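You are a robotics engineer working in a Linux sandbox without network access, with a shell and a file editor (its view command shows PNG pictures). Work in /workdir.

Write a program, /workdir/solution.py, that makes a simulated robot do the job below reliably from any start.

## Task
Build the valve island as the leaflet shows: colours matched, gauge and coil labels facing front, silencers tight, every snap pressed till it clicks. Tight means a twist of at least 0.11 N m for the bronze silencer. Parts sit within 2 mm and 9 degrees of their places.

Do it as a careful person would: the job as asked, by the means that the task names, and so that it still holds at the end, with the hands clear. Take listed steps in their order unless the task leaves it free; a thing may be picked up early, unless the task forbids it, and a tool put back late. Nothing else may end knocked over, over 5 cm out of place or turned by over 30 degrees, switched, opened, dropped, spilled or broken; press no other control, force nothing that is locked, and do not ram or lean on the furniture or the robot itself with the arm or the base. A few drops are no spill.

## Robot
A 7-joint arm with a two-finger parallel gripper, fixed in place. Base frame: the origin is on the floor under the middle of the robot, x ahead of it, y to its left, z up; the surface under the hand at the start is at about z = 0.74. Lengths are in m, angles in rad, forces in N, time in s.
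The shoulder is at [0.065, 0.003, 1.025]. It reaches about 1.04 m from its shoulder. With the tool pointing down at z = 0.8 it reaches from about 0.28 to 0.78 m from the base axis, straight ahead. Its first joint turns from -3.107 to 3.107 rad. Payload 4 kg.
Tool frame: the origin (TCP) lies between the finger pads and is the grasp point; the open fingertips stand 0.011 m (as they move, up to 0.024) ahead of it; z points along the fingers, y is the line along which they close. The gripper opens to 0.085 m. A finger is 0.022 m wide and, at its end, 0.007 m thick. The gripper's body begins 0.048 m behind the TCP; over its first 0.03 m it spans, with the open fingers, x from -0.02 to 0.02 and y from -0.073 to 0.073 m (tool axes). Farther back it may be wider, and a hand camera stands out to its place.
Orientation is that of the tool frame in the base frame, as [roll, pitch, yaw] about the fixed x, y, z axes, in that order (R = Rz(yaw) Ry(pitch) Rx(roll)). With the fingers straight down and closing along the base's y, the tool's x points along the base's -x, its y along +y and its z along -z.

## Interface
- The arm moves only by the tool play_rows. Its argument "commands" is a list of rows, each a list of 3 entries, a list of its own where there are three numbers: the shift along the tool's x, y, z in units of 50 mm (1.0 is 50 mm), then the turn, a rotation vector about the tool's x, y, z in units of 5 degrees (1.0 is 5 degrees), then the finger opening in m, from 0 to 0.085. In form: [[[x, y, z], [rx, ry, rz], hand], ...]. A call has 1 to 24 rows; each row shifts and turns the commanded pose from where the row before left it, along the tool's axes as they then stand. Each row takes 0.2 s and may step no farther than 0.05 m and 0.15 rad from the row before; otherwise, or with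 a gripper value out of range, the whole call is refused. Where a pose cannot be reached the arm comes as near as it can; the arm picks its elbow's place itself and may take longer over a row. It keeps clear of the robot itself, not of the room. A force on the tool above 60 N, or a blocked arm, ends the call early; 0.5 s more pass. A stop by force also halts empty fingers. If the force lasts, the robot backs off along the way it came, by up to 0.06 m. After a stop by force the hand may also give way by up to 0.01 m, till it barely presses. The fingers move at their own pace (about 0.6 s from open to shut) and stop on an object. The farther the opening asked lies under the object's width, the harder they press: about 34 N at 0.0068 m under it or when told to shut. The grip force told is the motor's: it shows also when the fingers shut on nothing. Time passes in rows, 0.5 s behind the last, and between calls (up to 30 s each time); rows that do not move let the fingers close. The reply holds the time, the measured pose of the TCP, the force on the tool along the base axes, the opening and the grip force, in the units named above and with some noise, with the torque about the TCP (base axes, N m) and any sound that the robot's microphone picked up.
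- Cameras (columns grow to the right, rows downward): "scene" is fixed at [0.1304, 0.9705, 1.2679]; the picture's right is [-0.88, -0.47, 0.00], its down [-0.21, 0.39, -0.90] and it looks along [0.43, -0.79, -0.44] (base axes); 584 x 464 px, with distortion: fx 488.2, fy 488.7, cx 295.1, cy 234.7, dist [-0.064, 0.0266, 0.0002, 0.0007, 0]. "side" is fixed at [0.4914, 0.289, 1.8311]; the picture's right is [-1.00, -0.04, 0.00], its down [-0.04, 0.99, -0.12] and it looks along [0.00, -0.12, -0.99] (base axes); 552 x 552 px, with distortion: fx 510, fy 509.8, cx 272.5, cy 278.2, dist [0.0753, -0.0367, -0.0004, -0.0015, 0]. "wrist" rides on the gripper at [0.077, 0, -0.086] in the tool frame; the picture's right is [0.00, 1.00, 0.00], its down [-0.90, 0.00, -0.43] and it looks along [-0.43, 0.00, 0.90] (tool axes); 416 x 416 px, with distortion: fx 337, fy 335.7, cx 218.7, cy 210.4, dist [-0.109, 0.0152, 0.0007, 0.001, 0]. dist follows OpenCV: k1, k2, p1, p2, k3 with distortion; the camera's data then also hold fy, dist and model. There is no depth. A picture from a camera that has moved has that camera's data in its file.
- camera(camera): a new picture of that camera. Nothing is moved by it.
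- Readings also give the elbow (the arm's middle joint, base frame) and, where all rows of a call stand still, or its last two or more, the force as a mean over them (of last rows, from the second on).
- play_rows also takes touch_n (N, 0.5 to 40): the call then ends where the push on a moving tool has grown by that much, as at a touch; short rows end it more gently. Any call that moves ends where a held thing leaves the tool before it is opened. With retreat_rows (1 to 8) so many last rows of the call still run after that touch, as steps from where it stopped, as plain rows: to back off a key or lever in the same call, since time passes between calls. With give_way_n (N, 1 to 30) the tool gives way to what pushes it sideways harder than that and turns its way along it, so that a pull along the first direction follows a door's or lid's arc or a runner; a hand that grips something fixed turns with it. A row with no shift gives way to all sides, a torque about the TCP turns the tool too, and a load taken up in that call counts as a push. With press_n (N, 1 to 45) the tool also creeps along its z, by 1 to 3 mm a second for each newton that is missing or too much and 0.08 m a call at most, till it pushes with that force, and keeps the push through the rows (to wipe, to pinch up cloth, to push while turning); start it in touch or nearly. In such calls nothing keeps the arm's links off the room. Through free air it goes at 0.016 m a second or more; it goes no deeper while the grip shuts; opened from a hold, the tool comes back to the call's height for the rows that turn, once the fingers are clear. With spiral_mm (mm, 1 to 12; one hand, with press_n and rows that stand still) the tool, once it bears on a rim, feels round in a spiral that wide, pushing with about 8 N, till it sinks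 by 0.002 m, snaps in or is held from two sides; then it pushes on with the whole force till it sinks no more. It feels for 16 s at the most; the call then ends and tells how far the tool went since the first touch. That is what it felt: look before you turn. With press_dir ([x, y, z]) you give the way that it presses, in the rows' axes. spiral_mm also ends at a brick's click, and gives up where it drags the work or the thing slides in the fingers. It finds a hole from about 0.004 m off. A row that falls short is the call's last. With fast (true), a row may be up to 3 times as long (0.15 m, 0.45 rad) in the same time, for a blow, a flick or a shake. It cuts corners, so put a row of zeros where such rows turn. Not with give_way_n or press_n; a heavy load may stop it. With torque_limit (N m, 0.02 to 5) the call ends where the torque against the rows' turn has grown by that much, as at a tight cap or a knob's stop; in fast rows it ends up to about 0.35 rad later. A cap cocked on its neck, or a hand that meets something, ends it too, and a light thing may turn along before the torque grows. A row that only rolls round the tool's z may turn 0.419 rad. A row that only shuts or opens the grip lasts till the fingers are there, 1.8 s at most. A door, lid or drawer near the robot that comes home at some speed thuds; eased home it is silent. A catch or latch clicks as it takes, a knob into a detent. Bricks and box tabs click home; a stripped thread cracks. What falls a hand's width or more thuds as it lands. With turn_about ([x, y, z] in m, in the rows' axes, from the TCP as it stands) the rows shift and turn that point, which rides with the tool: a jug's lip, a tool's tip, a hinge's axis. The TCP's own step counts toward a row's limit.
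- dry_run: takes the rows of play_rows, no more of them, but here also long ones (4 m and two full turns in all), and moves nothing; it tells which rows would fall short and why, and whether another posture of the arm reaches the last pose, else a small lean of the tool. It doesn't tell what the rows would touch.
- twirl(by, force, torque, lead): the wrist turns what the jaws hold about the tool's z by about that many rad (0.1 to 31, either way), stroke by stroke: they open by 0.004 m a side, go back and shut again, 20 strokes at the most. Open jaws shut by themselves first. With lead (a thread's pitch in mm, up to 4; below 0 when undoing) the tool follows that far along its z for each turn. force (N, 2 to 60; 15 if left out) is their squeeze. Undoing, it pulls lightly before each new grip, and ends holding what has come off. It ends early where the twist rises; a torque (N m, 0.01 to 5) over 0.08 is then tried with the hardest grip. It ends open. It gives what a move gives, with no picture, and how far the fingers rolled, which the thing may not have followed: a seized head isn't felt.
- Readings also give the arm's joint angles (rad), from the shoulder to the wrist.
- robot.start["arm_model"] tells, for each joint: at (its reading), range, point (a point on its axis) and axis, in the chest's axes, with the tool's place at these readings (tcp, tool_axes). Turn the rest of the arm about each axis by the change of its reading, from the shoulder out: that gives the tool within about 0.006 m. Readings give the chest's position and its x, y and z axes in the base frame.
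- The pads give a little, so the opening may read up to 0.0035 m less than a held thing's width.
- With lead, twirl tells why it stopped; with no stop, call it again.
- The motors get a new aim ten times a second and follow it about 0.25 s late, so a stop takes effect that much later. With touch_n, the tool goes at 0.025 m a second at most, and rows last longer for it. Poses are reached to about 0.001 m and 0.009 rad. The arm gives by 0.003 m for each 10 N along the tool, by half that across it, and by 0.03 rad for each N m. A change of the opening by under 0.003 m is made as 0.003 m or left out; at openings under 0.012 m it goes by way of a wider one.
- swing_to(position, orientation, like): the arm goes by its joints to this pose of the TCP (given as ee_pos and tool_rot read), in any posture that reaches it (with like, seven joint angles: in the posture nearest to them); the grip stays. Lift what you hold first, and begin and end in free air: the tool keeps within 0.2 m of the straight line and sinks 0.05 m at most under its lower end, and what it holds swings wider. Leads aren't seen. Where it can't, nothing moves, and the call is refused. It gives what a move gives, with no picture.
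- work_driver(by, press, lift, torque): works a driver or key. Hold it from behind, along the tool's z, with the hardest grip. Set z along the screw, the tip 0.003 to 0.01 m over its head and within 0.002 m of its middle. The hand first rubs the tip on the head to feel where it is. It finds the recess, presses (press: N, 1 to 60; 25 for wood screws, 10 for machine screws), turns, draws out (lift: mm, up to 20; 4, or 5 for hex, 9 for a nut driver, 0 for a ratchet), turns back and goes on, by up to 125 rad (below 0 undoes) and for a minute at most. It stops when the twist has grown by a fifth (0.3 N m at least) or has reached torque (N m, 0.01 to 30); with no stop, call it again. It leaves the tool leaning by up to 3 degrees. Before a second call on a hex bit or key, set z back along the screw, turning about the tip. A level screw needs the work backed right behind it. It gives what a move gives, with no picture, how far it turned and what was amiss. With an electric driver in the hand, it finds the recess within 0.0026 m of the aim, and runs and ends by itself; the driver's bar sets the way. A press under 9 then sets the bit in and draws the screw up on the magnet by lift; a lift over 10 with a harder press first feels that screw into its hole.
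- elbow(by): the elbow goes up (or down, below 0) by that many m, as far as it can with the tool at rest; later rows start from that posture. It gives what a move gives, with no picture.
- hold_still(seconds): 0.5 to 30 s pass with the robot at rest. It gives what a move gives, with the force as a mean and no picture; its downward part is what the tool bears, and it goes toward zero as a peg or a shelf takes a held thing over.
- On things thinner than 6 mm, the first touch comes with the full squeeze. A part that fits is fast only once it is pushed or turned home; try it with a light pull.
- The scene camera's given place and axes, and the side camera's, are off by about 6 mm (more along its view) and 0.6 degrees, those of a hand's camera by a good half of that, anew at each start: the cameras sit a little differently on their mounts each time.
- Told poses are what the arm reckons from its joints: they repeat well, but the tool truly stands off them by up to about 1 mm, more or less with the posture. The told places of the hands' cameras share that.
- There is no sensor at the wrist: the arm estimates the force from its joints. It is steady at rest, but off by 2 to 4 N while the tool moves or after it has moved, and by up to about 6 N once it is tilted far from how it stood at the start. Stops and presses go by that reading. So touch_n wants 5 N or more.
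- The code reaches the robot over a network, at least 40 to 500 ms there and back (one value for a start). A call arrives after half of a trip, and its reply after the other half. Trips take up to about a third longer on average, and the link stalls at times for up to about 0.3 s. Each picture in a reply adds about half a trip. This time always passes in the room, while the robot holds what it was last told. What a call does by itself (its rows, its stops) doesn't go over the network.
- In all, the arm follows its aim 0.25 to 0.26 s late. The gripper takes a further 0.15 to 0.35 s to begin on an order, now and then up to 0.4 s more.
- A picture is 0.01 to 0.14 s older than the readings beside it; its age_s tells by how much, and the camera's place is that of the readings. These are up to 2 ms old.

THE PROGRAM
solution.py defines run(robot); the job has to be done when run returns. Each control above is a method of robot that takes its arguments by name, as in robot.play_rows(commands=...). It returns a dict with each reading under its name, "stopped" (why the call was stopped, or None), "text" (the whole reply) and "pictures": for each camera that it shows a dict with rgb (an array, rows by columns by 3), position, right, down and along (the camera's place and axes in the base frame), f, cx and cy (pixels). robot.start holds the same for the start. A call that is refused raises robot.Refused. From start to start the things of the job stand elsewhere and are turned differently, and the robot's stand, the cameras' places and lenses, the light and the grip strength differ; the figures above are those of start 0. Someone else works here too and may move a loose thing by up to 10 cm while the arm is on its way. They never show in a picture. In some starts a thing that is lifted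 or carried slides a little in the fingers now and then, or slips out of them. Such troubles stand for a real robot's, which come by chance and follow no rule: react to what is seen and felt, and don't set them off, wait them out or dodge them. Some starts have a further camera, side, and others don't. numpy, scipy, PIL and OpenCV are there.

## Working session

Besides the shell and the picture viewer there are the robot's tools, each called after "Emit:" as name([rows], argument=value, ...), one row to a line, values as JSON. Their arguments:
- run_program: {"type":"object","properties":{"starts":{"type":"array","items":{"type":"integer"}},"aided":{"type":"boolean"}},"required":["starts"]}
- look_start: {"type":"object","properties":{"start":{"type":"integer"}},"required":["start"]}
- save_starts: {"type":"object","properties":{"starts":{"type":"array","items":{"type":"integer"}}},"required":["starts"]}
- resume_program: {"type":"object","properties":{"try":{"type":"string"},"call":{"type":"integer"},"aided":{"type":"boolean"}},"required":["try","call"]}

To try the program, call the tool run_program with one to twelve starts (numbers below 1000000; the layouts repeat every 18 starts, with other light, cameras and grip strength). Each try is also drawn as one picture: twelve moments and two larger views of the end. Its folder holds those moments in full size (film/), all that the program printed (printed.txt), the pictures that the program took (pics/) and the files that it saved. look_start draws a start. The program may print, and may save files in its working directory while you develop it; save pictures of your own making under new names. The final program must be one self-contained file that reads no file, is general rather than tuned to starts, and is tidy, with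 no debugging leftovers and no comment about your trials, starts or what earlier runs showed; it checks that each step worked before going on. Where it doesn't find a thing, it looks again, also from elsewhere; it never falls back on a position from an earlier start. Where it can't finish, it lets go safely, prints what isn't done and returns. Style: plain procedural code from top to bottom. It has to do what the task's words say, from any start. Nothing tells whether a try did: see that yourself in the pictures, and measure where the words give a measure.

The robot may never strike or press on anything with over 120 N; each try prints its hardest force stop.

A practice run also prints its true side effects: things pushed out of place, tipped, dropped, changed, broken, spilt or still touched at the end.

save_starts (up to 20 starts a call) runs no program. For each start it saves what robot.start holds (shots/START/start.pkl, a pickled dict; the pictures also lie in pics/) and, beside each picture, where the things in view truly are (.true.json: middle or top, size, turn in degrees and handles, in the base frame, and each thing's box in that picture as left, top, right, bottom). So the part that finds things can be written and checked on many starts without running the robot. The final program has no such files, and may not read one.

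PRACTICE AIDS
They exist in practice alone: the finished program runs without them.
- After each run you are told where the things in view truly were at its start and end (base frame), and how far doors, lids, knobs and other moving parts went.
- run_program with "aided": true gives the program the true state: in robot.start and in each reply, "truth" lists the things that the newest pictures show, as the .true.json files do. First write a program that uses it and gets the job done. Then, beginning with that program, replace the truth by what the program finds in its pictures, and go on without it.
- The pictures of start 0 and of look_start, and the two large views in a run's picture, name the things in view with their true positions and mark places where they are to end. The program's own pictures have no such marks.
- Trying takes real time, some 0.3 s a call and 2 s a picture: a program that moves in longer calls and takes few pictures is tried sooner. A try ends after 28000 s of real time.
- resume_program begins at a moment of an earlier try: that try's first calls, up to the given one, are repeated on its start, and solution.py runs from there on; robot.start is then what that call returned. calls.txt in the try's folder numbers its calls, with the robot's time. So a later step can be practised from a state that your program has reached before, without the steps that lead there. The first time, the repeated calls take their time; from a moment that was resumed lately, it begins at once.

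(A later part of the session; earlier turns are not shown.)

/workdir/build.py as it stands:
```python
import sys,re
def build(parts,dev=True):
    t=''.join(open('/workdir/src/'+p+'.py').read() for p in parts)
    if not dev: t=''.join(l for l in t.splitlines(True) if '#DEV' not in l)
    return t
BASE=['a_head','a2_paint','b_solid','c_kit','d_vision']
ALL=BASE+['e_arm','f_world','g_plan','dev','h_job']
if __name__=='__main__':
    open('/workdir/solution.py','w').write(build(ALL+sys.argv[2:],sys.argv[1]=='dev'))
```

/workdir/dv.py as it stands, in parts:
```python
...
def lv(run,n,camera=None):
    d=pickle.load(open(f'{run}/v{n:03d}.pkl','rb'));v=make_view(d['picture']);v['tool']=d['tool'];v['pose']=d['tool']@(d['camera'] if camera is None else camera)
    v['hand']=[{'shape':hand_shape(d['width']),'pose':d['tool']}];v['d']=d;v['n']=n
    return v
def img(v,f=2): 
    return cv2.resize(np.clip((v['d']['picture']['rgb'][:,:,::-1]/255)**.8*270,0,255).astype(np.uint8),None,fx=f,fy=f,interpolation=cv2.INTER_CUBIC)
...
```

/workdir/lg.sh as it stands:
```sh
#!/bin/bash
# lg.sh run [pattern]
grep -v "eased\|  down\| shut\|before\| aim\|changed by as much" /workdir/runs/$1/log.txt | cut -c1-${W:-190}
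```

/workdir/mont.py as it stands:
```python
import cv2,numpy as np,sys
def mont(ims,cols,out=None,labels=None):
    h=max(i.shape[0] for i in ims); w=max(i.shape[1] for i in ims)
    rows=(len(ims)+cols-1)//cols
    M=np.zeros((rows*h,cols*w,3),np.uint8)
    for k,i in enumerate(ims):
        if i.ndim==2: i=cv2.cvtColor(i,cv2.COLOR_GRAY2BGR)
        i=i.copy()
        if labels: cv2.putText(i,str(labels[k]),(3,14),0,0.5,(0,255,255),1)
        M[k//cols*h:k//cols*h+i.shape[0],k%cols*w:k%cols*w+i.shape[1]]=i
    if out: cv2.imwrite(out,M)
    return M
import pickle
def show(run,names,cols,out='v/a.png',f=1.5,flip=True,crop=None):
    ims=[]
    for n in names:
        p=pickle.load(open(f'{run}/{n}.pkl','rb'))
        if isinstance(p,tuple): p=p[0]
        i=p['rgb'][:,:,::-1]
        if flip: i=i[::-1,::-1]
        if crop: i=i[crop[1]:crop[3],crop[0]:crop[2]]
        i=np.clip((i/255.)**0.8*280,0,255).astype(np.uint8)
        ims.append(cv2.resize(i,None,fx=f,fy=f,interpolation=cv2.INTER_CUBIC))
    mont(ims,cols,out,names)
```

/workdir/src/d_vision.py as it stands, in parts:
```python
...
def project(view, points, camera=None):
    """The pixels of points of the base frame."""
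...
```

Emit:
run_program(starts=[72,73,74,76,78,81,83,87], aided=true)

```text
start 72: the program ran to its end; ended at 1517 s after 721 calls; force stops 0; side effects: none; picture: runs/017_start72/film.png
truly, at the start (base frame, m): black solenoid coil middle [0.391, 0.455, 0.754], turned -109.0 degrees; black solenoid coil middle [0.444, 0.389, 0.754], turned -49.0 degrees; black solenoid coil middle [0.481, -0.001, 0.754], turned -113.0 degrees; black solenoid coil middle [0.444, -0.078, 0.754], turned -105.0 degrees; red clamp valve middle [0.642, 0.539, 0.769], turned -82.0 degrees; red coil cap middle [0.459, 0.339, 0.747], turned -64.0 degrees; yellow clamp valve middle [0.626, 0.482, 0.769], turned -76.0 degrees; yellow coil cap middle [0.696, 0.156, 0.747], turned 97.0 degrees; green clamp valve middle [0.62, 0.028, 0.769], turned -81.0 degrees; green coil cap middle [0.505, 0.124, 0.747], turned -114.0 degrees; blue clamp valve middle [0.619, -0.047, 0.769], turned -85.0 degrees; blue coil cap middle [0.42, 0.086, 0.747], turned 138.0 degrees; black blanking plate middle [0.644, -0.137, 0.748], turned 174.0 degrees; bronze silencer middle [0.715, 0.48, 0.78], turned -90.0 degrees; bronze silencer middle [0.715, 0.42, 0.78], turned -90.0 degrees; pressure gauge middle [0.715, 0.02, 0.781], turned -90.0 degrees
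truly, at the end (base frame, m): black solenoid coil middle [0.566, 0.296, 0.808], turned -90.0 degrees; black solenoid coil middle [0.566, 0.342, 0.808], turned -90.0 degrees; black solenoid coil middle [0.566, 0.158, 0.808], turned -90.0 degrees; black solenoid coil middle [0.566, 0.25, 0.808], turned -90.0 degrees; red clamp valve middle [0.585, 0.342, 0.8], turned -90.0 degrees; red coil cap middle [0.571, 0.342, 0.829], turned -69.0 degrees; yellow clamp valve middle [0.585, 0.296, 0.8], turned -90.0 degrees; yellow coil cap middle [0.571, 0.296, 0.829], turned 98.0 degrees; green clamp valve middle [0.585, 0.25, 0.8], turned -90.0 degrees; green coil cap middle [0.571, 0.25, 0.829], turned -96.0 degrees; blue clamp valve middle [0.585, 0.158, 0.8], turned -90.0 degrees; blue coil cap middle [0.571, 0.158, 0.829], turned 138.0 degrees; black blanking plate middle [0.585, 0.204, 0.779], turned -90.0 degrees; bronze silencer middle [0.609, 0.396, 0.787], turned -87.0 degrees; bronze silencer middle [0.563, 0.396, 0.787], turned -60.0 degrees; pressure gauge middle [0.607, 0.104, 0.787], turned -90.0 degrees
Blanking plate: it slipped out of the fingers.
Blue valve: it slipped out of the fingers.
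Coil on the green valve: the fingers did not shut on it.
Coil on the green valve: it slipped out of the fingers.
Coil on the blue valve: the fingers met something on the way down.
Push-in fitting: it slipped out of the fingers.
Gauge: it slipped out of the fingers.
The valve island is built.

start 73: the program ran to its end; ended at 1176 s after 577 calls; force stops 0; side effects: none; picture: runs/017_start73/film.png
truly, at the start (base frame, m): black solenoid coil middle [0.472, 0.323, 0.754], turned -122.0 degrees; black solenoid coil middle [0.53, 0.312, 0.754], turned -126.0 degrees; black solenoid coil middle [0.479, -0.025, 0.754], turned -71.0 degrees; black solenoid coil middle [0.516, -0.115, 0.754], turned -98.0 degrees; red clamp valve middle [0.714, 0.491, 0.769], turned -93.0 degrees; red coil cap middle [0.515, 0.217, 0.747], turned 133.0 degrees; yellow clamp valve middle [0.653, 0.401, 0.769], turned -111.0 degrees; yellow coil cap middle [0.724, 0.1, 0.747], turned 52.0 degrees; green clamp valve middle [0.673, -0.097, 0.769], turned -96.0 degrees; green coil cap middle [0.734, 0.144, 0.747], turned 16.0 degrees; blue clamp valve middle [0.633, -0.187, 0.769], turned -81.0 degrees; blue coil cap middle [0.485, 0.537, 0.747], turned -82.0 degrees; black blanking plate middle [0.637, -0.255, 0.748], turned -5.0 degrees; bronze silencer middle [0.765, 0.38, 0.78], turned -90.0 degrees; bronze silencer middle [0.765, 0.32, 0.78], turned -90.0 degrees; pressure gauge middle [0.765, -0.08, 0.781], turned -90.0 degrees
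truly, at the end (base frame, m): black solenoid coil middle [0.616, 0.196, 0.808], turned -91.0 degrees; black solenoid coil middle [0.616, 0.242, 0.808], turned -90.0 degrees; black solenoid coil middle [0.616, 0.15, 0.808], turned -90.0 degrees; black solenoid coil middle [0.616, 0.058, 0.808], turned -90.0 degrees; red clamp valve middle [0.635, 0.242, 0.8], turned -90.0 degrees; red coil cap middle [0.621, 0.242, 0.829], turned 134.0 degrees; yellow clamp valve middle [0.635, 0.196, 0.8], turned -90.0 degrees; yellow coil cap middle [0.621, 0.196, 0.829], turned 51.0 degrees; green clamp valve middle [0.635, 0.15, 0.8], turned -90.0 degrees; green coil cap middle [0.621, 0.15, 0.829], turned 13.0 degrees; blue clamp valve middle [0.635, 0.058, 0.8], turned -90.0 degrees; blue coil cap middle [0.621, 0.058, 0.829], turned -125.0 degrees; black blanking plate middle [0.635, 0.104, 0.779], turned -90.0 degrees; bronze silencer middle [0.613, 0.296, 0.787], turned -111.0 degrees; bronze silencer middle [0.659, 0.296, 0.787], turned -87.0 degrees; pressure gauge middle [0.657, 0.004, 0.787], turned -90.0 degrees
Coil on the blue valve: it slipped out of the fingers.
Push-in fitting: it slipped out of the fingers.
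The valve island is built.

start 74: the program ran to its end; ended at 1224 s after 642 calls; force stops 0; side effects: none; picture: runs/017_start74/film.png
truly, at the start (base frame, m): black solenoid coil middle [0.59, 0.394, 0.754], turned -66.0 degrees; black solenoid coil middle [0.473, 0.343, 0.754], turned -90.0 degrees; black solenoid coil middle [0.54, -0.048, 0.754], turned -101.0 degrees; black solenoid coil middle [0.455, -0.129, 0.754], turned -107.0 degrees; red clamp valve middle [0.809, 0.389, 0.769], turned -105.0 degrees; red coil cap middle [0.717, 0.207, 0.747], turned 91.0 degrees; yellow clamp valve middle [0.665, 0.34, 0.769], turned -99.0 degrees; yellow coil cap middle [0.569, 0.121, 0.747], turned -82.0 degrees; green clamp valve middle [0.645, -0.135, 0.754], turned -172.0 degrees; green coil cap middle [0.479, -0.264, 0.747], turned 91.0 degrees; blue clamp valve middle [0.759, -0.208, 0.769], turned -119.0 degrees; blue coil cap middle [0.712, -0.039, 0.747], turned 62.0 degrees; black blanking plate middle [0.652, -0.321, 0.748], turned -161.0 degrees; bronze silencer middle [0.765, 0.33, 0.78], turned -90.0 degrees; bronze silencer middle [0.765, 0.27, 0.78], turned -90.0 degrees; pressure gauge middle [0.765, -0.13, 0.781], turned -90.0 degrees
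truly, at the end (base frame, m): black solenoid coil middle [0.616, 0.192, 0.808], turned -90.0 degrees; black solenoid coil middle [0.616, 0.008, 0.808], turned -90.0 degrees; black solenoid coil middle [0.616, 0.146, 0.808], turned -90.0 degrees; black solenoid coil middle [0.616, 0.1, 0.808], turned -90.0 degrees; red clamp valve middle [0.635, 0.192, 0.8], turned -90.0 degrees; red coil cap middle [0.621, 0.192, 0.829], turned 88.0 degrees; yellow clamp valve middle [0.635, 0.146, 0.8], turned -90.0 degrees; yellow coil cap middle [0.621, 0.146, 0.829], turned -67.0 degrees; green clamp valve middle [0.635, 0.1, 0.8], turned -90.0 degrees; green coil cap middle [0.621, 0.1, 0.829], turned 137.0 degrees; blue clamp valve middle [0.635, 0.008, 0.8], turned -90.0 degrees; blue coil cap middle [0.621, 0.008, 0.829], turned 59.0 degrees; black blanking plate middle [0.635, 0.054, 0.779], turned -90.0 degrees; bronze silencer middle [0.613, 0.246, 0.787], turned -54.0 degrees; bronze silencer middle [0.659, 0.246, 0.787], turned -91.0 degrees; pressure gauge middle [0.657, -0.046, 0.787], turned -90.0 degrees
Green valve: it slipped out of the fingers.
Coil on the yellow valve: it slipped out of the fingers.
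Gauge: it slipped out of the fingers.
The valve island is built.

start 76: the program ran to its end; ended at 1227 s after 636 calls; force stops 0; side effects: none; picture: runs/017_start76/film.png
truly, at the start (base frame, m): black solenoid coil middle [0.476, 0.501, 0.754], turned -84.0 degrees; black solenoid coil middle [0.39, 0.327, 0.754], turned -69.0 degrees; black solenoid coil middle [0.467, 0.037, 0.754], turned -88.0 degrees; black solenoid coil middle [0.392, 0.012, 0.754], turned -110.0 degrees; red clamp valve middle [0.694, 0.525, 0.769], turned -90.0 degrees; red coil cap middle [0.725, -0.113, 0.747], turned 106.0 degrees; yellow clamp valve middle [0.617, 0.441, 0.769], turned -99.0 degrees; yellow coil cap middle [0.503, 0.316, 0.747], turned -123.0 degrees; green clamp valve middle [0.619, -0.05, 0.769], turned -87.0 degrees; green coil cap middle [0.499, 0.146, 0.747], turned -67.0 degrees; blue clamp valve middle [0.612, -0.104, 0.769], turned -107.0 degrees; blue coil cap middle [0.526, -0.03, 0.747], turned -106.0 degrees; black blanking plate middle [0.72, -0.171, 0.748], turned 112.0 degrees; bronze silencer middle [0.715, 0.43, 0.78], turned -90.0 degrees; bronze silencer middle [0.715, 0.37, 0.78], turned -90.0 degrees; pressure gauge middle [0.715, -0.03, 0.781], turned -90.0 degrees
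truly, at the end (base frame, m): black solenoid coil middle [0.566, 0.108, 0.808], turned -90.0 degrees; black solenoid coil middle [0.566, 0.292, 0.808], turned -90.0 degrees; black solenoid coil middle [0.566, 0.246, 0.808], turned -90.0 degrees; black solenoid coil middle [0.566, 0.2, 0.808], turned -90.0 degrees; red clamp valve middle [0.585, 0.292, 0.8], turned -90.0 degrees; red coil cap middle [0.571, 0.292, 0.829], turned 141.0 degrees; yellow clamp valve middle [0.585, 0.246, 0.8], turned -90.0 degrees; yellow coil cap middle [0.571, 0.246, 0.829], turned -126.0 degrees; green clamp valve middle [0.585, 0.2, 0.8], turned -90.0 degrees; green coil cap middle [0.571, 0.2, 0.829], turned -67.0 degrees; blue clamp valve middle [0.585, 0.108, 0.8], turned -90.0 degrees; blue coil cap middle [0.571, 0.108, 0.829], turned -91.0 degrees; black blanking plate middle [0.585, 0.154, 0.779], turned -90.0 degrees; bronze silencer middle [0.563, 0.346, 0.787], turned -57.0 degrees; bronze silencer middle [0.609, 0.346, 0.787], turned -86.0 degrees; pressure gauge middle [0.607, 0.054, 0.787], turned -90.0 degrees
Blanking plate: it slipped out of the fingers.
Green valve: it slipped out of the fingers.
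The valve island is built.

start 78: the program ran to its end; ended at 1447 s after 792 calls; force stops 0; side effects: none; picture: runs/017_start78/film.png
truly, at the start (base frame, m): black solenoid coil middle [0.4, 0.46, 0.754], turned -81.0 degrees; black solenoid coil middle [0.406, 0.323, 0.754], turned -87.0 degrees; black solenoid coil middle [0.48, -0.061, 0.754], turned -65.0 degrees; black solenoid coil middle [0.53, -0.206, 0.754], turned -94.0 degrees; red clamp valve middle [0.644, 0.487, 0.754], turned -88.0 degrees; red coil cap middle [0.717, 0.228, 0.747], turned -49.0 degrees; yellow clamp valve middle [0.604, 0.391, 0.769], turned -75.0 degrees; yellow coil cap middle [0.487, 0.26, 0.747], turned -123.0 degrees; green clamp valve middle [0.636, -0.084, 0.754], turned 142.0 degrees; green coil cap middle [0.72, -0.187, 0.747], turned 165.0 degrees; blue clamp valve middle [0.631, -0.16, 0.769], turned -102.0 degrees; blue coil cap middle [0.418, 0.051, 0.747], turned 101.0 degrees; black blanking plate middle [0.698, 0.07, 0.748], turned -87.0 degrees; bronze silencer middle [0.715, 0.38, 0.78], turned -90.0 degrees; bronze silencer middle [0.715, 0.32, 0.78], turned -90.0 degrees; pressure gauge middle [0.715, -0.08, 0.781], turned -90.0 degrees
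truly, at the end (base frame, m): black solenoid coil middle [0.566, 0.15, 0.808], turned -90.0 degrees; black solenoid coil middle [0.566, 0.242, 0.808], turned -90.0 degrees; black solenoid coil middle [0.566, 0.196, 0.808], turned -90.0 degrees; black solenoid coil middle [0.566, 0.058, 0.808], turned -90.0 degrees; red clamp valve middle [0.585, 0.242, 0.8], turned -90.0 degrees; red coil cap middle [0.425, 0.275, 0.748], turned -165.0 degrees; yellow clamp valve middle [0.585, 0.196, 0.8], turned -90.0 degrees; yellow coil cap middle [0.571, 0.196, 0.829], turned -137.0 degrees; green clamp valve middle [0.585, 0.15, 0.8], turned -90.0 degrees; green coil cap middle [0.571, 0.15, 0.829], turned -161.0 degrees; blue clamp valve middle [0.585, 0.058, 0.8], turned -90.0 degrees; blue coil cap middle [0.571, 0.058, 0.829], turned 86.0 degrees; black blanking plate middle [0.585, 0.104, 0.779], turned -90.0 degrees; bronze silencer middle [0.715, 0.38, 0.78], turned -90.0 degrees; bronze silencer middle [0.715, 0.32, 0.78], turned -90.0 degrees; pressure gauge middle [0.715, -0.08, 0.781], turned -90.0 degrees
Blanking plate: it slipped out of the fingers.
Red valve: it slipped out of the fingers.
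Coil on the red valve: it slipped out of the fingers.
Red cap: it slipped out of the fingers.
Red cap: it did not go into its seat.
Green cap: it slipped out of the fingers.
Red cap: it did not go into its seat.
Red cap: it did not go into its seat.
Red cap: it did not go into its seat.
While getting clear: it slipped out of the fingers.
Red cap: the fingers did not shut on it.
Not done: red cap, back silencer, front silencer, push-in fitting, gauge.

start 81: the program ran to its end; ended at 860 s after 465 calls; force stops 0; side effects: none; picture: runs/017_start81/film.png
truly, at the start (base frame, m): black solenoid coil middle [0.417, 0.407, 0.754], turned -114.0 degrees; black solenoid coil middle [0.488, 0.326, 0.754], turned -96.0 degrees; black solenoid coil middle [0.541, -0.088, 0.754], turned -88.0 degrees; black solenoid coil middle [0.483, -0.15, 0.754], turned -76.0 degrees; red clamp valve middle [0.59, 0.438, 0.769], turned -84.0 degrees; red coil cap middle [0.748, 0.209, 0.747], turned -34.0 degrees; yellow clamp valve middle [0.588, 0.386, 0.769], turned -80.0 degrees; yellow coil cap middle [0.35, 0.32, 0.747], turned 32.0 degrees; green clamp valve middle [0.617, -0.085, 0.769], turned -101.0 degrees; green coil cap middle [0.662, 0.286, 0.747], turned 120.0 degrees; blue clamp valve middle [0.592, -0.197, 0.769], turned -107.0 degrees; blue coil cap middle [0.46, 0.146, 0.747], turned -71.0 degrees; black blanking plate middle [0.338, -0.01, 0.748], turned -163.0 degrees; bronze silencer middle [0.715, 0.38, 0.78], turned -90.0 degrees; bronze silencer middle [0.715, 0.32, 0.78], turned -90.0 degrees; pressure gauge middle [0.715, -0.08, 0.781], turned -90.0 degrees
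truly, at the end (base frame, m): black solenoid coil middle [0.566, 0.196, 0.808], turned -90.0 degrees; black solenoid coil middle [0.566, 0.242, 0.808], turned -90.0 degrees; black solenoid coil middle [0.566, 0.15, 0.808], turned -90.0 degrees; black solenoid coil middle [0.566, 0.058, 0.808], turned -90.0 degrees; red clamp valve middle [0.585, 0.242, 0.8], turned -90.0 degrees; red coil cap middle [0.571, 0.242, 0.829], turned -19.0 degrees; yellow clamp valve middle [0.585, 0.196, 0.8], turned -90.0 degrees; yellow coil cap middle [0.571, 0.196, 0.829], turned 2.0 degrees; green clamp valve middle [0.585, 0.15, 0.8], turned -90.0 degrees; green coil cap middle [0.571, 0.15, 0.829], turned 81.0 degrees; blue clamp valve middle [0.585, 0.058, 0.8], turned -90.0 degrees; blue coil cap middle [0.537, -0.118, 0.748], turned -166.0 degrees; black blanking plate middle [0.585, 0.104, 0.779], turned -90.0 degrees; bronze silencer middle [0.715, 0.38, 0.78], turned -90.0 degrees; bronze silencer middle [0.715, 0.32, 0.78], turned -90.0 degrees; pressure gauge middle [0.715, -0.08, 0.781], turned -90.0 degrees
Green valve: it slipped out of the fingers.
Blue cap: it slipped out of the fingers.
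Blue cap: the fingers did not shut on it.
Blue cap: the fingers did not shut on it.
Blue cap: the fingers did not shut on it.
Blue cap: the fingers did not shut on it.
Blue cap: the fingers did not shut on it.
Not done: blue cap, back silencer, front silencer, push-in fitting, gauge.

start 83: the program ran to its end; ended at 1195 s after 606 calls; force stops 0; side effects: none; picture: runs/017_start83/film.png
truly, at the start (base frame, m): black solenoid coil middle [0.511, 0.552, 0.754], turned -110.0 degrees; black solenoid coil middle [0.41, 0.417, 0.754], turned -102.0 degrees; black solenoid coil middle [0.54, -0.021, 0.754], turned -109.0 degrees; black solenoid coil middle [0.539, -0.146, 0.754], turned -99.0 degrees; red clamp valve middle [0.616, 0.505, 0.769], turned -91.0 degrees; red coil cap middle [0.482, 0.438, 0.747], turned 153.0 degrees; yellow clamp valve middle [0.622, 0.415, 0.769], turned -115.0 degrees; yellow coil cap middle [0.67, 0.139, 0.747], turned 98.0 degrees; green clamp valve middle [0.634, -0.036, 0.769], turned -71.0 degrees; green coil cap middle [0.49, -0.093, 0.747], turned -41.0 degrees; blue clamp valve middle [0.636, -0.124, 0.754], turned 33.0 degrees; blue coil cap middle [0.378, 0.124, 0.747], turned 96.0 degrees; black blanking plate middle [0.759, -0.199, 0.748], turned 113.0 degrees; bronze silencer middle [0.715, 0.43, 0.78], turned -90.0 degrees; bronze silencer middle [0.715, 0.37, 0.78], turned -90.0 degrees; pressure gauge middle [0.715, -0.03, 0.781], turned -90.0 degrees
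truly, at the end (base frame, m): black solenoid coil middle [0.566, 0.108, 0.808], turned -90.0 degrees; black solenoid coil middle [0.566, 0.292, 0.808], turned -90.0 degrees; black solenoid coil middle [0.566, 0.246, 0.808], turned -90.0 degrees; black solenoid coil middle [0.566, 0.2, 0.808], turned -89.0 degrees; red clamp valve middle [0.585, 0.292, 0.8], turned -90.0 degrees; red coil cap middle [0.571, 0.292, 0.829], turned 136.0 degrees; yellow clamp valve middle [0.585, 0.246, 0.8], turned -90.0 degrees; yellow coil cap middle [0.571, 0.246, 0.829], turned 114.0 degrees; green clamp valve middle [0.585, 0.2, 0.8], turned -90.0 degrees; green coil cap middle [0.571, 0.2, 0.829], turned -10.0 degrees; blue clamp valve middle [0.585, 0.108, 0.8], turned -90.0 degrees; blue coil cap middle [0.571, 0.108, 0.829], turned 94.0 degrees; black blanking plate middle [0.585, 0.154, 0.779], turned -90.0 degrees; bronze silencer middle [0.563, 0.346, 0.787], turned -65.0 degrees; bronze silencer middle [0.609, 0.346, 0.787], turned -91.0 degrees; pressure gauge middle [0.607, 0.054, 0.787], turned -91.0 degrees
Coil on the blue valve: it slipped out of the fingers.
Green cap: it slipped out of the fingers.
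Push-in fitting: it slipped out of the fingers.
The valve island is built.

start 87: the program ran to its end; ended at 1281 s after 653 calls; force stops 0; side effects: none; picture: runs/017_start87/film.png
truly, at the start (base frame, m): black solenoid coil middle [0.481, 0.277, 0.754], turned 51.0 degrees; black solenoid coil middle [0.435, 0.191, 0.754], turned -58.0 degrees; black solenoid coil middle [0.538, -0.049, 0.754], turned -60.0 degrees; black solenoid coil middle [0.45, -0.189, 0.754], turned -122.0 degrees; red clamp valve middle [0.74, 0.358, 0.769], turned -98.0 degrees; red coil cap middle [0.525, -0.294, 0.747], turned -29.0 degrees; yellow clamp valve middle [0.671, 0.286, 0.769], turned -99.0 degrees; yellow coil cap middle [0.526, 0.226, 0.747], turned -162.0 degrees; green clamp valve middle [0.674, -0.162, 0.754], turned -49.0 degrees; green coil cap middle [0.554, -0.103, 0.747], turned 85.0 degrees; blue clamp valve middle [0.666, -0.285, 0.769], turned -103.0 degrees; blue coil cap middle [0.378, 0.049, 0.747], turned 133.0 degrees; black blanking plate middle [0.62, -0.412, 0.748], turned -119.0 degrees; bronze silencer middle [0.765, 0.28, 0.78], turned -90.0 degrees; bronze silencer middle [0.765, 0.22, 0.78], turned -90.0 degrees; pressure gauge middle [0.765, -0.18, 0.781], turned -90.0 degrees
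truly, at the end (base frame, m): black solenoid coil middle [0.616, 0.049, 0.808], turned -90.0 degrees; black solenoid coil middle [0.616, 0.142, 0.808], turned -90.0 degrees; black solenoid coil middle [0.616, 0.096, 0.808], turned -90.0 degrees; black solenoid coil middle [0.616, -0.042, 0.808], turned -90.0 degrees; red clamp valve middle [0.635, 0.142, 0.8], turned -90.0 degrees; red coil cap middle [0.621, 0.142, 0.829], turned 12.0 degrees; yellow clamp valve middle [0.635, 0.096, 0.8], turned -90.0 degrees; yellow coil cap middle [0.621, 0.096, 0.829], turned -177.0 degrees; green clamp valve middle [0.635, 0.05, 0.8], turned -90.0 degrees; green coil cap middle [0.621, 0.05, 0.829], turned 98.0 degrees; blue clamp valve middle [0.635, -0.042, 0.8], turned -90.0 degrees; blue coil cap middle [0.621, -0.042, 0.829], turned 118.0 degrees; black blanking plate middle [0.635, 0.004, 0.779], turned -90.0 degrees; bronze silencer middle [0.613, 0.196, 0.787], turned -115.0 degrees; bronze silencer middle [0.659, 0.196, 0.787], turned -91.0 degrees; pressure gauge middle [0.657, -0.096, 0.787], turned -90.0 degrees
Yellow valve: it slipped out of the fingers.
Coil on the green valve: it slipped out of the fingers.
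Front silencer: it slipped out of the fingers.
Push-in fitting: it slipped out of the fingers.
The valve island is built.
```

```bash
cd /workdir; ./lg.sh 017_start78 | sed -n '/DROP red cap/,$p' | head -50; echo; cat runs/017_start81/log.txt | sed -n '/DROP blue cap/,$p' | cut -c1-190 | head -40
```

```text
[638s v53] DROP blue cap
[641s v53] TROUBLE blue cap it slipped out of the fingers
[643s v53] == blue cap
[648s v54]   found blue cap [0.4578 0.1201 0.7483] up [0. 1. 0.] yaw 165 e/c/s 0.90 1.13 1.00
[648s v54]   plan blue cap [0.4578 0.1201 0.7483] cost 10.8 w17 tip [ 0.  2. 10.] h75 l-45 o29 -> (array([0.44, 0.3 , 0.74]), array([0., 0., 1.])) h105 l45 o29
[657s v55]   plan blue cap [0.458  0.1206 0.7483] cost 10.6 w17 tip [ 0.  2. 10.] h75 l-45 o29 -> (array([0.44, 0.3 , 0.74]), array([0., 0., 1.])) h105 l45 o29
[667s v55]     down [-0.1 -0.4 -0. ] F [3. 0. 1.] w 29.7 0.1  
[669s v55]     shut [-0.2 -0.5 -0.2] F [ 3. -0. -1.] w 7.2 0.1  
[671s v55] TROUBLE blue cap the fingers did not shut on it
[675s v55] == blue cap
[675s v55]   plan blue cap [0.458  0.1206 0.7483] cost 11.5 w17 tip [ 0.  2. 10.] h-105 l45 o29 -> (array([0.44, 0.3 , 0.74]), array([0., 0., 1.])) h75 l-45 o29
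[687s v56]   lost blue cap [0.4576 0.118  0.7483] e/c/s 0.16 0.29 1.00
[687s v56]   found blue cap [0.4566 0.1126 0.7483] up [-0.  1. -0.] yaw -169 e/c/s 0.84 1.15 1.00
[687s v56]   plan blue cap [0.4566 0.1126 0.7483] cost 10.9 w17 tip [ 0.  2. 10.] h-79 l45 o29 -> (array([0.44, 0.3 , 0.74]), array([0., 0., 1.])) h75 l-45 o29
[695s v57]   plan blue cap [0.4565 0.1122 0.7483] cost 10.8 w17 tip [ 0.  2. 10.] h-80 l45 o29 -> (array([0.44, 0.3 , 0.74]), array([0., 0., 1.])) h75 l-45 o29
[706s v57]     down [-0.5 -0.1  0.3] F [ 1. -0. -0.] w 29.1 0.0  
[707s v57]     shut [-0.6 -0.3  0.1] F [ 1.  0. -0.] w 6.9 0.1  
[709s v57] TROUBLE blue cap the fingers did not shut on it
[713s v57] == blue cap
[713s v57]   plan blue cap [0.4565 0.1122 0.7483] cost 11.8 w17 tip [ 0.  2. 10.] h-80 l45 o29 -> (array([0.44, 0.3 , 0.74]), array([0., 0., 1.])) h75 l-45 o29
[720s v58]   lost blue cap [0.4565 0.1122 0.7483] e/c/s 0.00 -1.18 1.00
[720s v58]   found blue cap [0.4707 0.0509 0.7483] up [-0.  1. -0.] yaw -77 e/c/s 0.84 1.16 1.00
[720s v58]   plan blue cap [0.4707 0.0509 0.7483] cost 15.4 w17 tip [0. 6. 8.] h13 l0 o29 -> (array([ 0.52, -0.14,  0.75]), array([ 0., -1.,  0.])) h45 l-0 o29
[730s v59]   plan blue cap [0.4705 0.0509 0.7483] cost 15.1 w17 tip [0. 6. 8.] h14 l-0 o29 -> (array([ 0.52, -0.14,  0.75]), array([ 0., -1.,  0.])) h45 l-0 o29
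[740s v59]     down [-0.2 -0.4  0.3] F [ 0. -2.  0.] w 29.7 0.0  
[742s v59]     shut [-0.2 -0.4  0.5] F [ 0. -2. -0.] w 16.5 25.6  
[748s v60]   grip 1.18 [-0.4  0.  -0.2] [-0. -0. -0.] w 0.0165 [ 1.18  1.08  1.13 -0.16 -0.21  1.16  1.13  0.99  0.95]
[757s v60]     set down [ 0.4  0.5 -0.6] F [ 1. -0.  4.] w 16.5 25.1  
[758s v60]     eased  F [2. 0. 3.] w 16.5 25.4  
[760s v60]   plan blue cap [ 0.5166 -0.1484  0.7483] cost 10.9 w17 tip [ 0.  2. 10.] h45 l45 o29 -> (array([ 0.52, -0.15,  0.74]), array([0., 0., 1.])) h-60 l-45 o29
[771s v61]   plan blue cap [ 0.5168 -0.1483  0.7483] cost 10.8 w17 tip [ 0.  2. 10.] h45 l45 o29 -> (array([ 0.52, -0.15,  0.74]), array([0., 0., 1.])) h-60 l-45 o29
[781s v61]     down [ 0.1 -0.5  0.1] F [-2. -1. -0.] w 28.8 0.0  
[783s v61]     shut [-0.  -0.4  0.1] F [-1. -2.  1.] w 7.2 0.1  
[785s v61] TROUBLE blue cap the fingers did not shut on it
[789s v61] == blue cap
[789s v61]   plan blue cap [ 0.5168 -0.1483  0.7483] cost 11.8 w17 tip [ 0.  2. 10.] h-135 l-45 o29 -> (array([ 0.52, -0.15,  0.74]), array([0., 0., 1.])) h-75 l45 o29
[802s v62]   lost silencer 2 [0.7207 0.3136 0.7806] e/c/s 0.22 -0.97 0.89
[802s v62]   lost blue cap [ 0.5207 -0.1474  0.7483] e/c/s 0.04 -0.49 1.00
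[802s v62]   found blue cap [ 0.5357 -0.1318  0.7483] up [ 0.  1. -0.] yaw 11 e/c/s 0.91 1.00 1.00
[802s v62]   plan blue cap [ 0.5357 -0.1318  0.7483] cost 11.1 w17 tip [ 0.  2. 10.] h-79 l-45 o29 -> (array([ 0.52, -0.15,  0.74]), array([0., 0., 1.])) h-75 l45 o29
```

```bash
cd /workdir && grep -n "DROP\|TROUBLE" runs/017_start78/log.txt; cat runs/017_start78/log.txt | sed -n '/== red cap/,$p' | grep -v "eased\|before" | cut -c1-190 | head -36
```

```text
28:[88s v13] DROPS ['coil 4', 'green cap', 'fitting', 'blanking plate']
29:[91s v13] DROP blanking plate
30:[94s v13] TROUBLE blanking plate it slipped out of the fingers
53:[176s v19] TROUBLE red valve it slipped out of the fingers
135:[462s v37] DROP coil 4
136:[466s v37] TROUBLE coil on the red valve it slipped out of the fingers
212:[727s v56] TROUBLE red cap it slipped out of the fingers
240:[840s v61] TROUBLE red cap it did not go into its seat
263:[915s v66] DROP green cap
264:[918s v66] TROUBLE green cap it slipped out of the fingers
320:[1112s v77] TROUBLE red cap it did not go into its seat
350:[1241s v82] TROUBLE red cap it did not go into its seat
380:[1366s v87] TROUBLE red cap it did not go into its seat
398:[1440s v92] TROUBLE red cap the fingers did not shut on it
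[710s v55] == red cap
[710s v55]   plan red cap [0.7169 0.2294 0.7472] cost 0.8 w17 tip [ 0. -0.  2.] h17 l0 o29 -> home h30 l0 o26
[716s v56]   plan red cap [0.7172 0.2284 0.7472] cost 0.8 w17 tip [ 0. -0.  2.] h17 l-0 o29 -> home h30 l0 o26
[723s v56]     down [-0.3  0.  -0.3] F [-0.  0.  1.] w 28.8 0.1  
[724s v56]     shut [-0.4  0.  -0.3] F [-1.  0.  1.] w 16.8 23.3  
[727s v56]    .  stopped in row 3: the held thing left the tool; the commanded pose is now the measured one w 0.0073 [0.7164, 0.2285, 0.8375]
[727s v56] TROUBLE red cap it slipped out of the fingers
[729s v56] == red cap
[733s v57]   found red cap [0.7225 0.2653 0.7472] up [0. 0. 1.] yaw 0 e/c/s 0.56 0.99 1.00
[733s v57]   plan red cap [0.7225 0.2653 0.7472] cost 1.5 w17 tip [0. 1. 5.] h45 l15 o29 -> home h30 l15 o26
[738s v58]   plan red cap [0.7229 0.2647 0.7472] cost 1.5 w17 tip [0. 1. 5.] h45 l15 o29 -> home h30 l15 o26
[745s v58]     down [-0.5 -0.4  0.6] F [-0.  0. -0.] w 29.5 0.0  
[747s v58]     shut [-0.2 -0.1  0.9] F [-1.  0.  0.] w 16.8 25.7  
[752s v59]   grip 1.34 [-0.3  0.  -0.3] [0. 0. 0.] w 0.0168 [1.34 1.29 1.27 1.19 0.27 1.12 1.15 0.14 0.78]
[752s v59]   aim 0.75 [0.4358 0.2174 0.0002]
[757s v59]     touch [ 0.1 -0.1  7.1] F [-1.  0.  1.] w 16.8 26.4  stop
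[759s v59]     bears [0.9 0.2 6.9] F [-1.  0.  6.] w 16.8 26.0  
[776s v59]     spiral [-1.9 -5.   6.6] F [ 2. -2.  6.] w 16.8 26.2 {'the tool went since the first touch': [-0.0027, -0.0053, -0.0001]} 
[779s v59]     pull [-1.1 -0.4  8.2] F [-1. -0. -1.] w 16.8 25.9  
[783s v60]   grip 1.33 [-0.1  0.1 -0.1] [ 0. -0.  0.] w 0.0168 [1.33 1.32 1.3  1.18 0.39 1.09 1.15 0.81 0.9 ]
[783s v60]   aim 0.7 [0.5388 0.4614 0.0001]
[787s v60]     touch [0.9 0.3 7.2] F [-2. -1.  2.] w 16.8 25.7  stop
[789s v60]     bears [1.1 0.5 6.9] F [-2. -1.  6.] w 16.8 25.8  
[805s v60]     spiral [-2.  -4.5  6.6] F [ 1. -2.  7.] w 16.8 25.8 {'the tool went since the first touch': [-0.0029, -0.0053, -0.0001]} 
[808s v60]     pull [-0.2  0.4  8.9] F [-1. -0. -2.] w 16.8 26.0  
[811s v61]   grip 1.33 [-0.  0. -0.] [ 0. -0.  0.] w 0.0168 [1.33 1.25 1.23 1.18 0.31 1.15 1.14 0.89 0.83]
[811s v61]   aim 0.67 [0.2614 0.4762 0.0001]
[819s v61]     touch [0.  0.8 7. ] F [-1. -1.  1.] w 16.8 25.7  stop
[820s v61]     bears [0.4 0.8 6.6] F [-1.  1.  7.] w 16.8 25.6  
[837s v61]     spiral [-2.1 -5.   6.6] F [ 1. -0.  9.] w 16.8 25.7 {'the tool went since the first touch': [-0.0025, -0.0056, 0.0]} 
[840s v61]     pull [-0.8  0.3  8.2] F [-1.  0. -1.] w 16.8 26.0  
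[840s v61] TROUBLE red cap it did not go into its seat
[845s v62]   grip 1.6 [-0.  0. -0.] [0. 0. 0.] w 0.0168 [1.6  1.52 1.5  0.52 0.55 1.38 1.27 0.06 0.94]
[853s v62]     set down [-0.1  0.4  0.1] F [0. 1. 6.] w 16.8 26.1  
[860s v62] == yellow cap
[860s v62]   plan yellow cap [0.4875 0.2603 0.7472] cost 0.8 w17 tip [ 0. -0.  2.] h30 l0 o29 -> home h15 l0 o26
```

```bash
cd /workdir && cat > /tmp/a.py <<'E'
exec(open('/workdir/dv.py').read())
ims=[]
for run,n,name,off in [('017_start78',57,'red cap',(0.7225,0.2653,0.747)),('017_start78',58,'red cap',(0.7225,0.2653,0.747)),('017_start78',56,'red cap',(0.717,0.2284,0.747)),('017_start81',55,'blue cap',(0.458,0.1206,0.7483))]:
    v=lv('/workdir/runs/'+run,n); p=project(v,np.array(off)).astype(int); im=img(v,1)[max(0,p[1]-40):p[1]+40,max(0,p[0]-40):p[0]+40]
    ims.append(cv2.resize(im,(400,400),interpolation=cv2.INTER_CUBIC)); print([ (t['centre'],t['tilt']) for t in v['d']['truth'] if name.split()[0]+' coil cap' in t['name']])
mont(ims,4,'v/a.png')
E
python /tmp/a.py
```

```text
[([0.723, 0.265, 0.747], 180)]
[([0.723, 0.265, 0.747], 180)]
[([0.717, 0.228, 0.747], 0)]
[([0.458, 0.12, 0.748], 90)]
```

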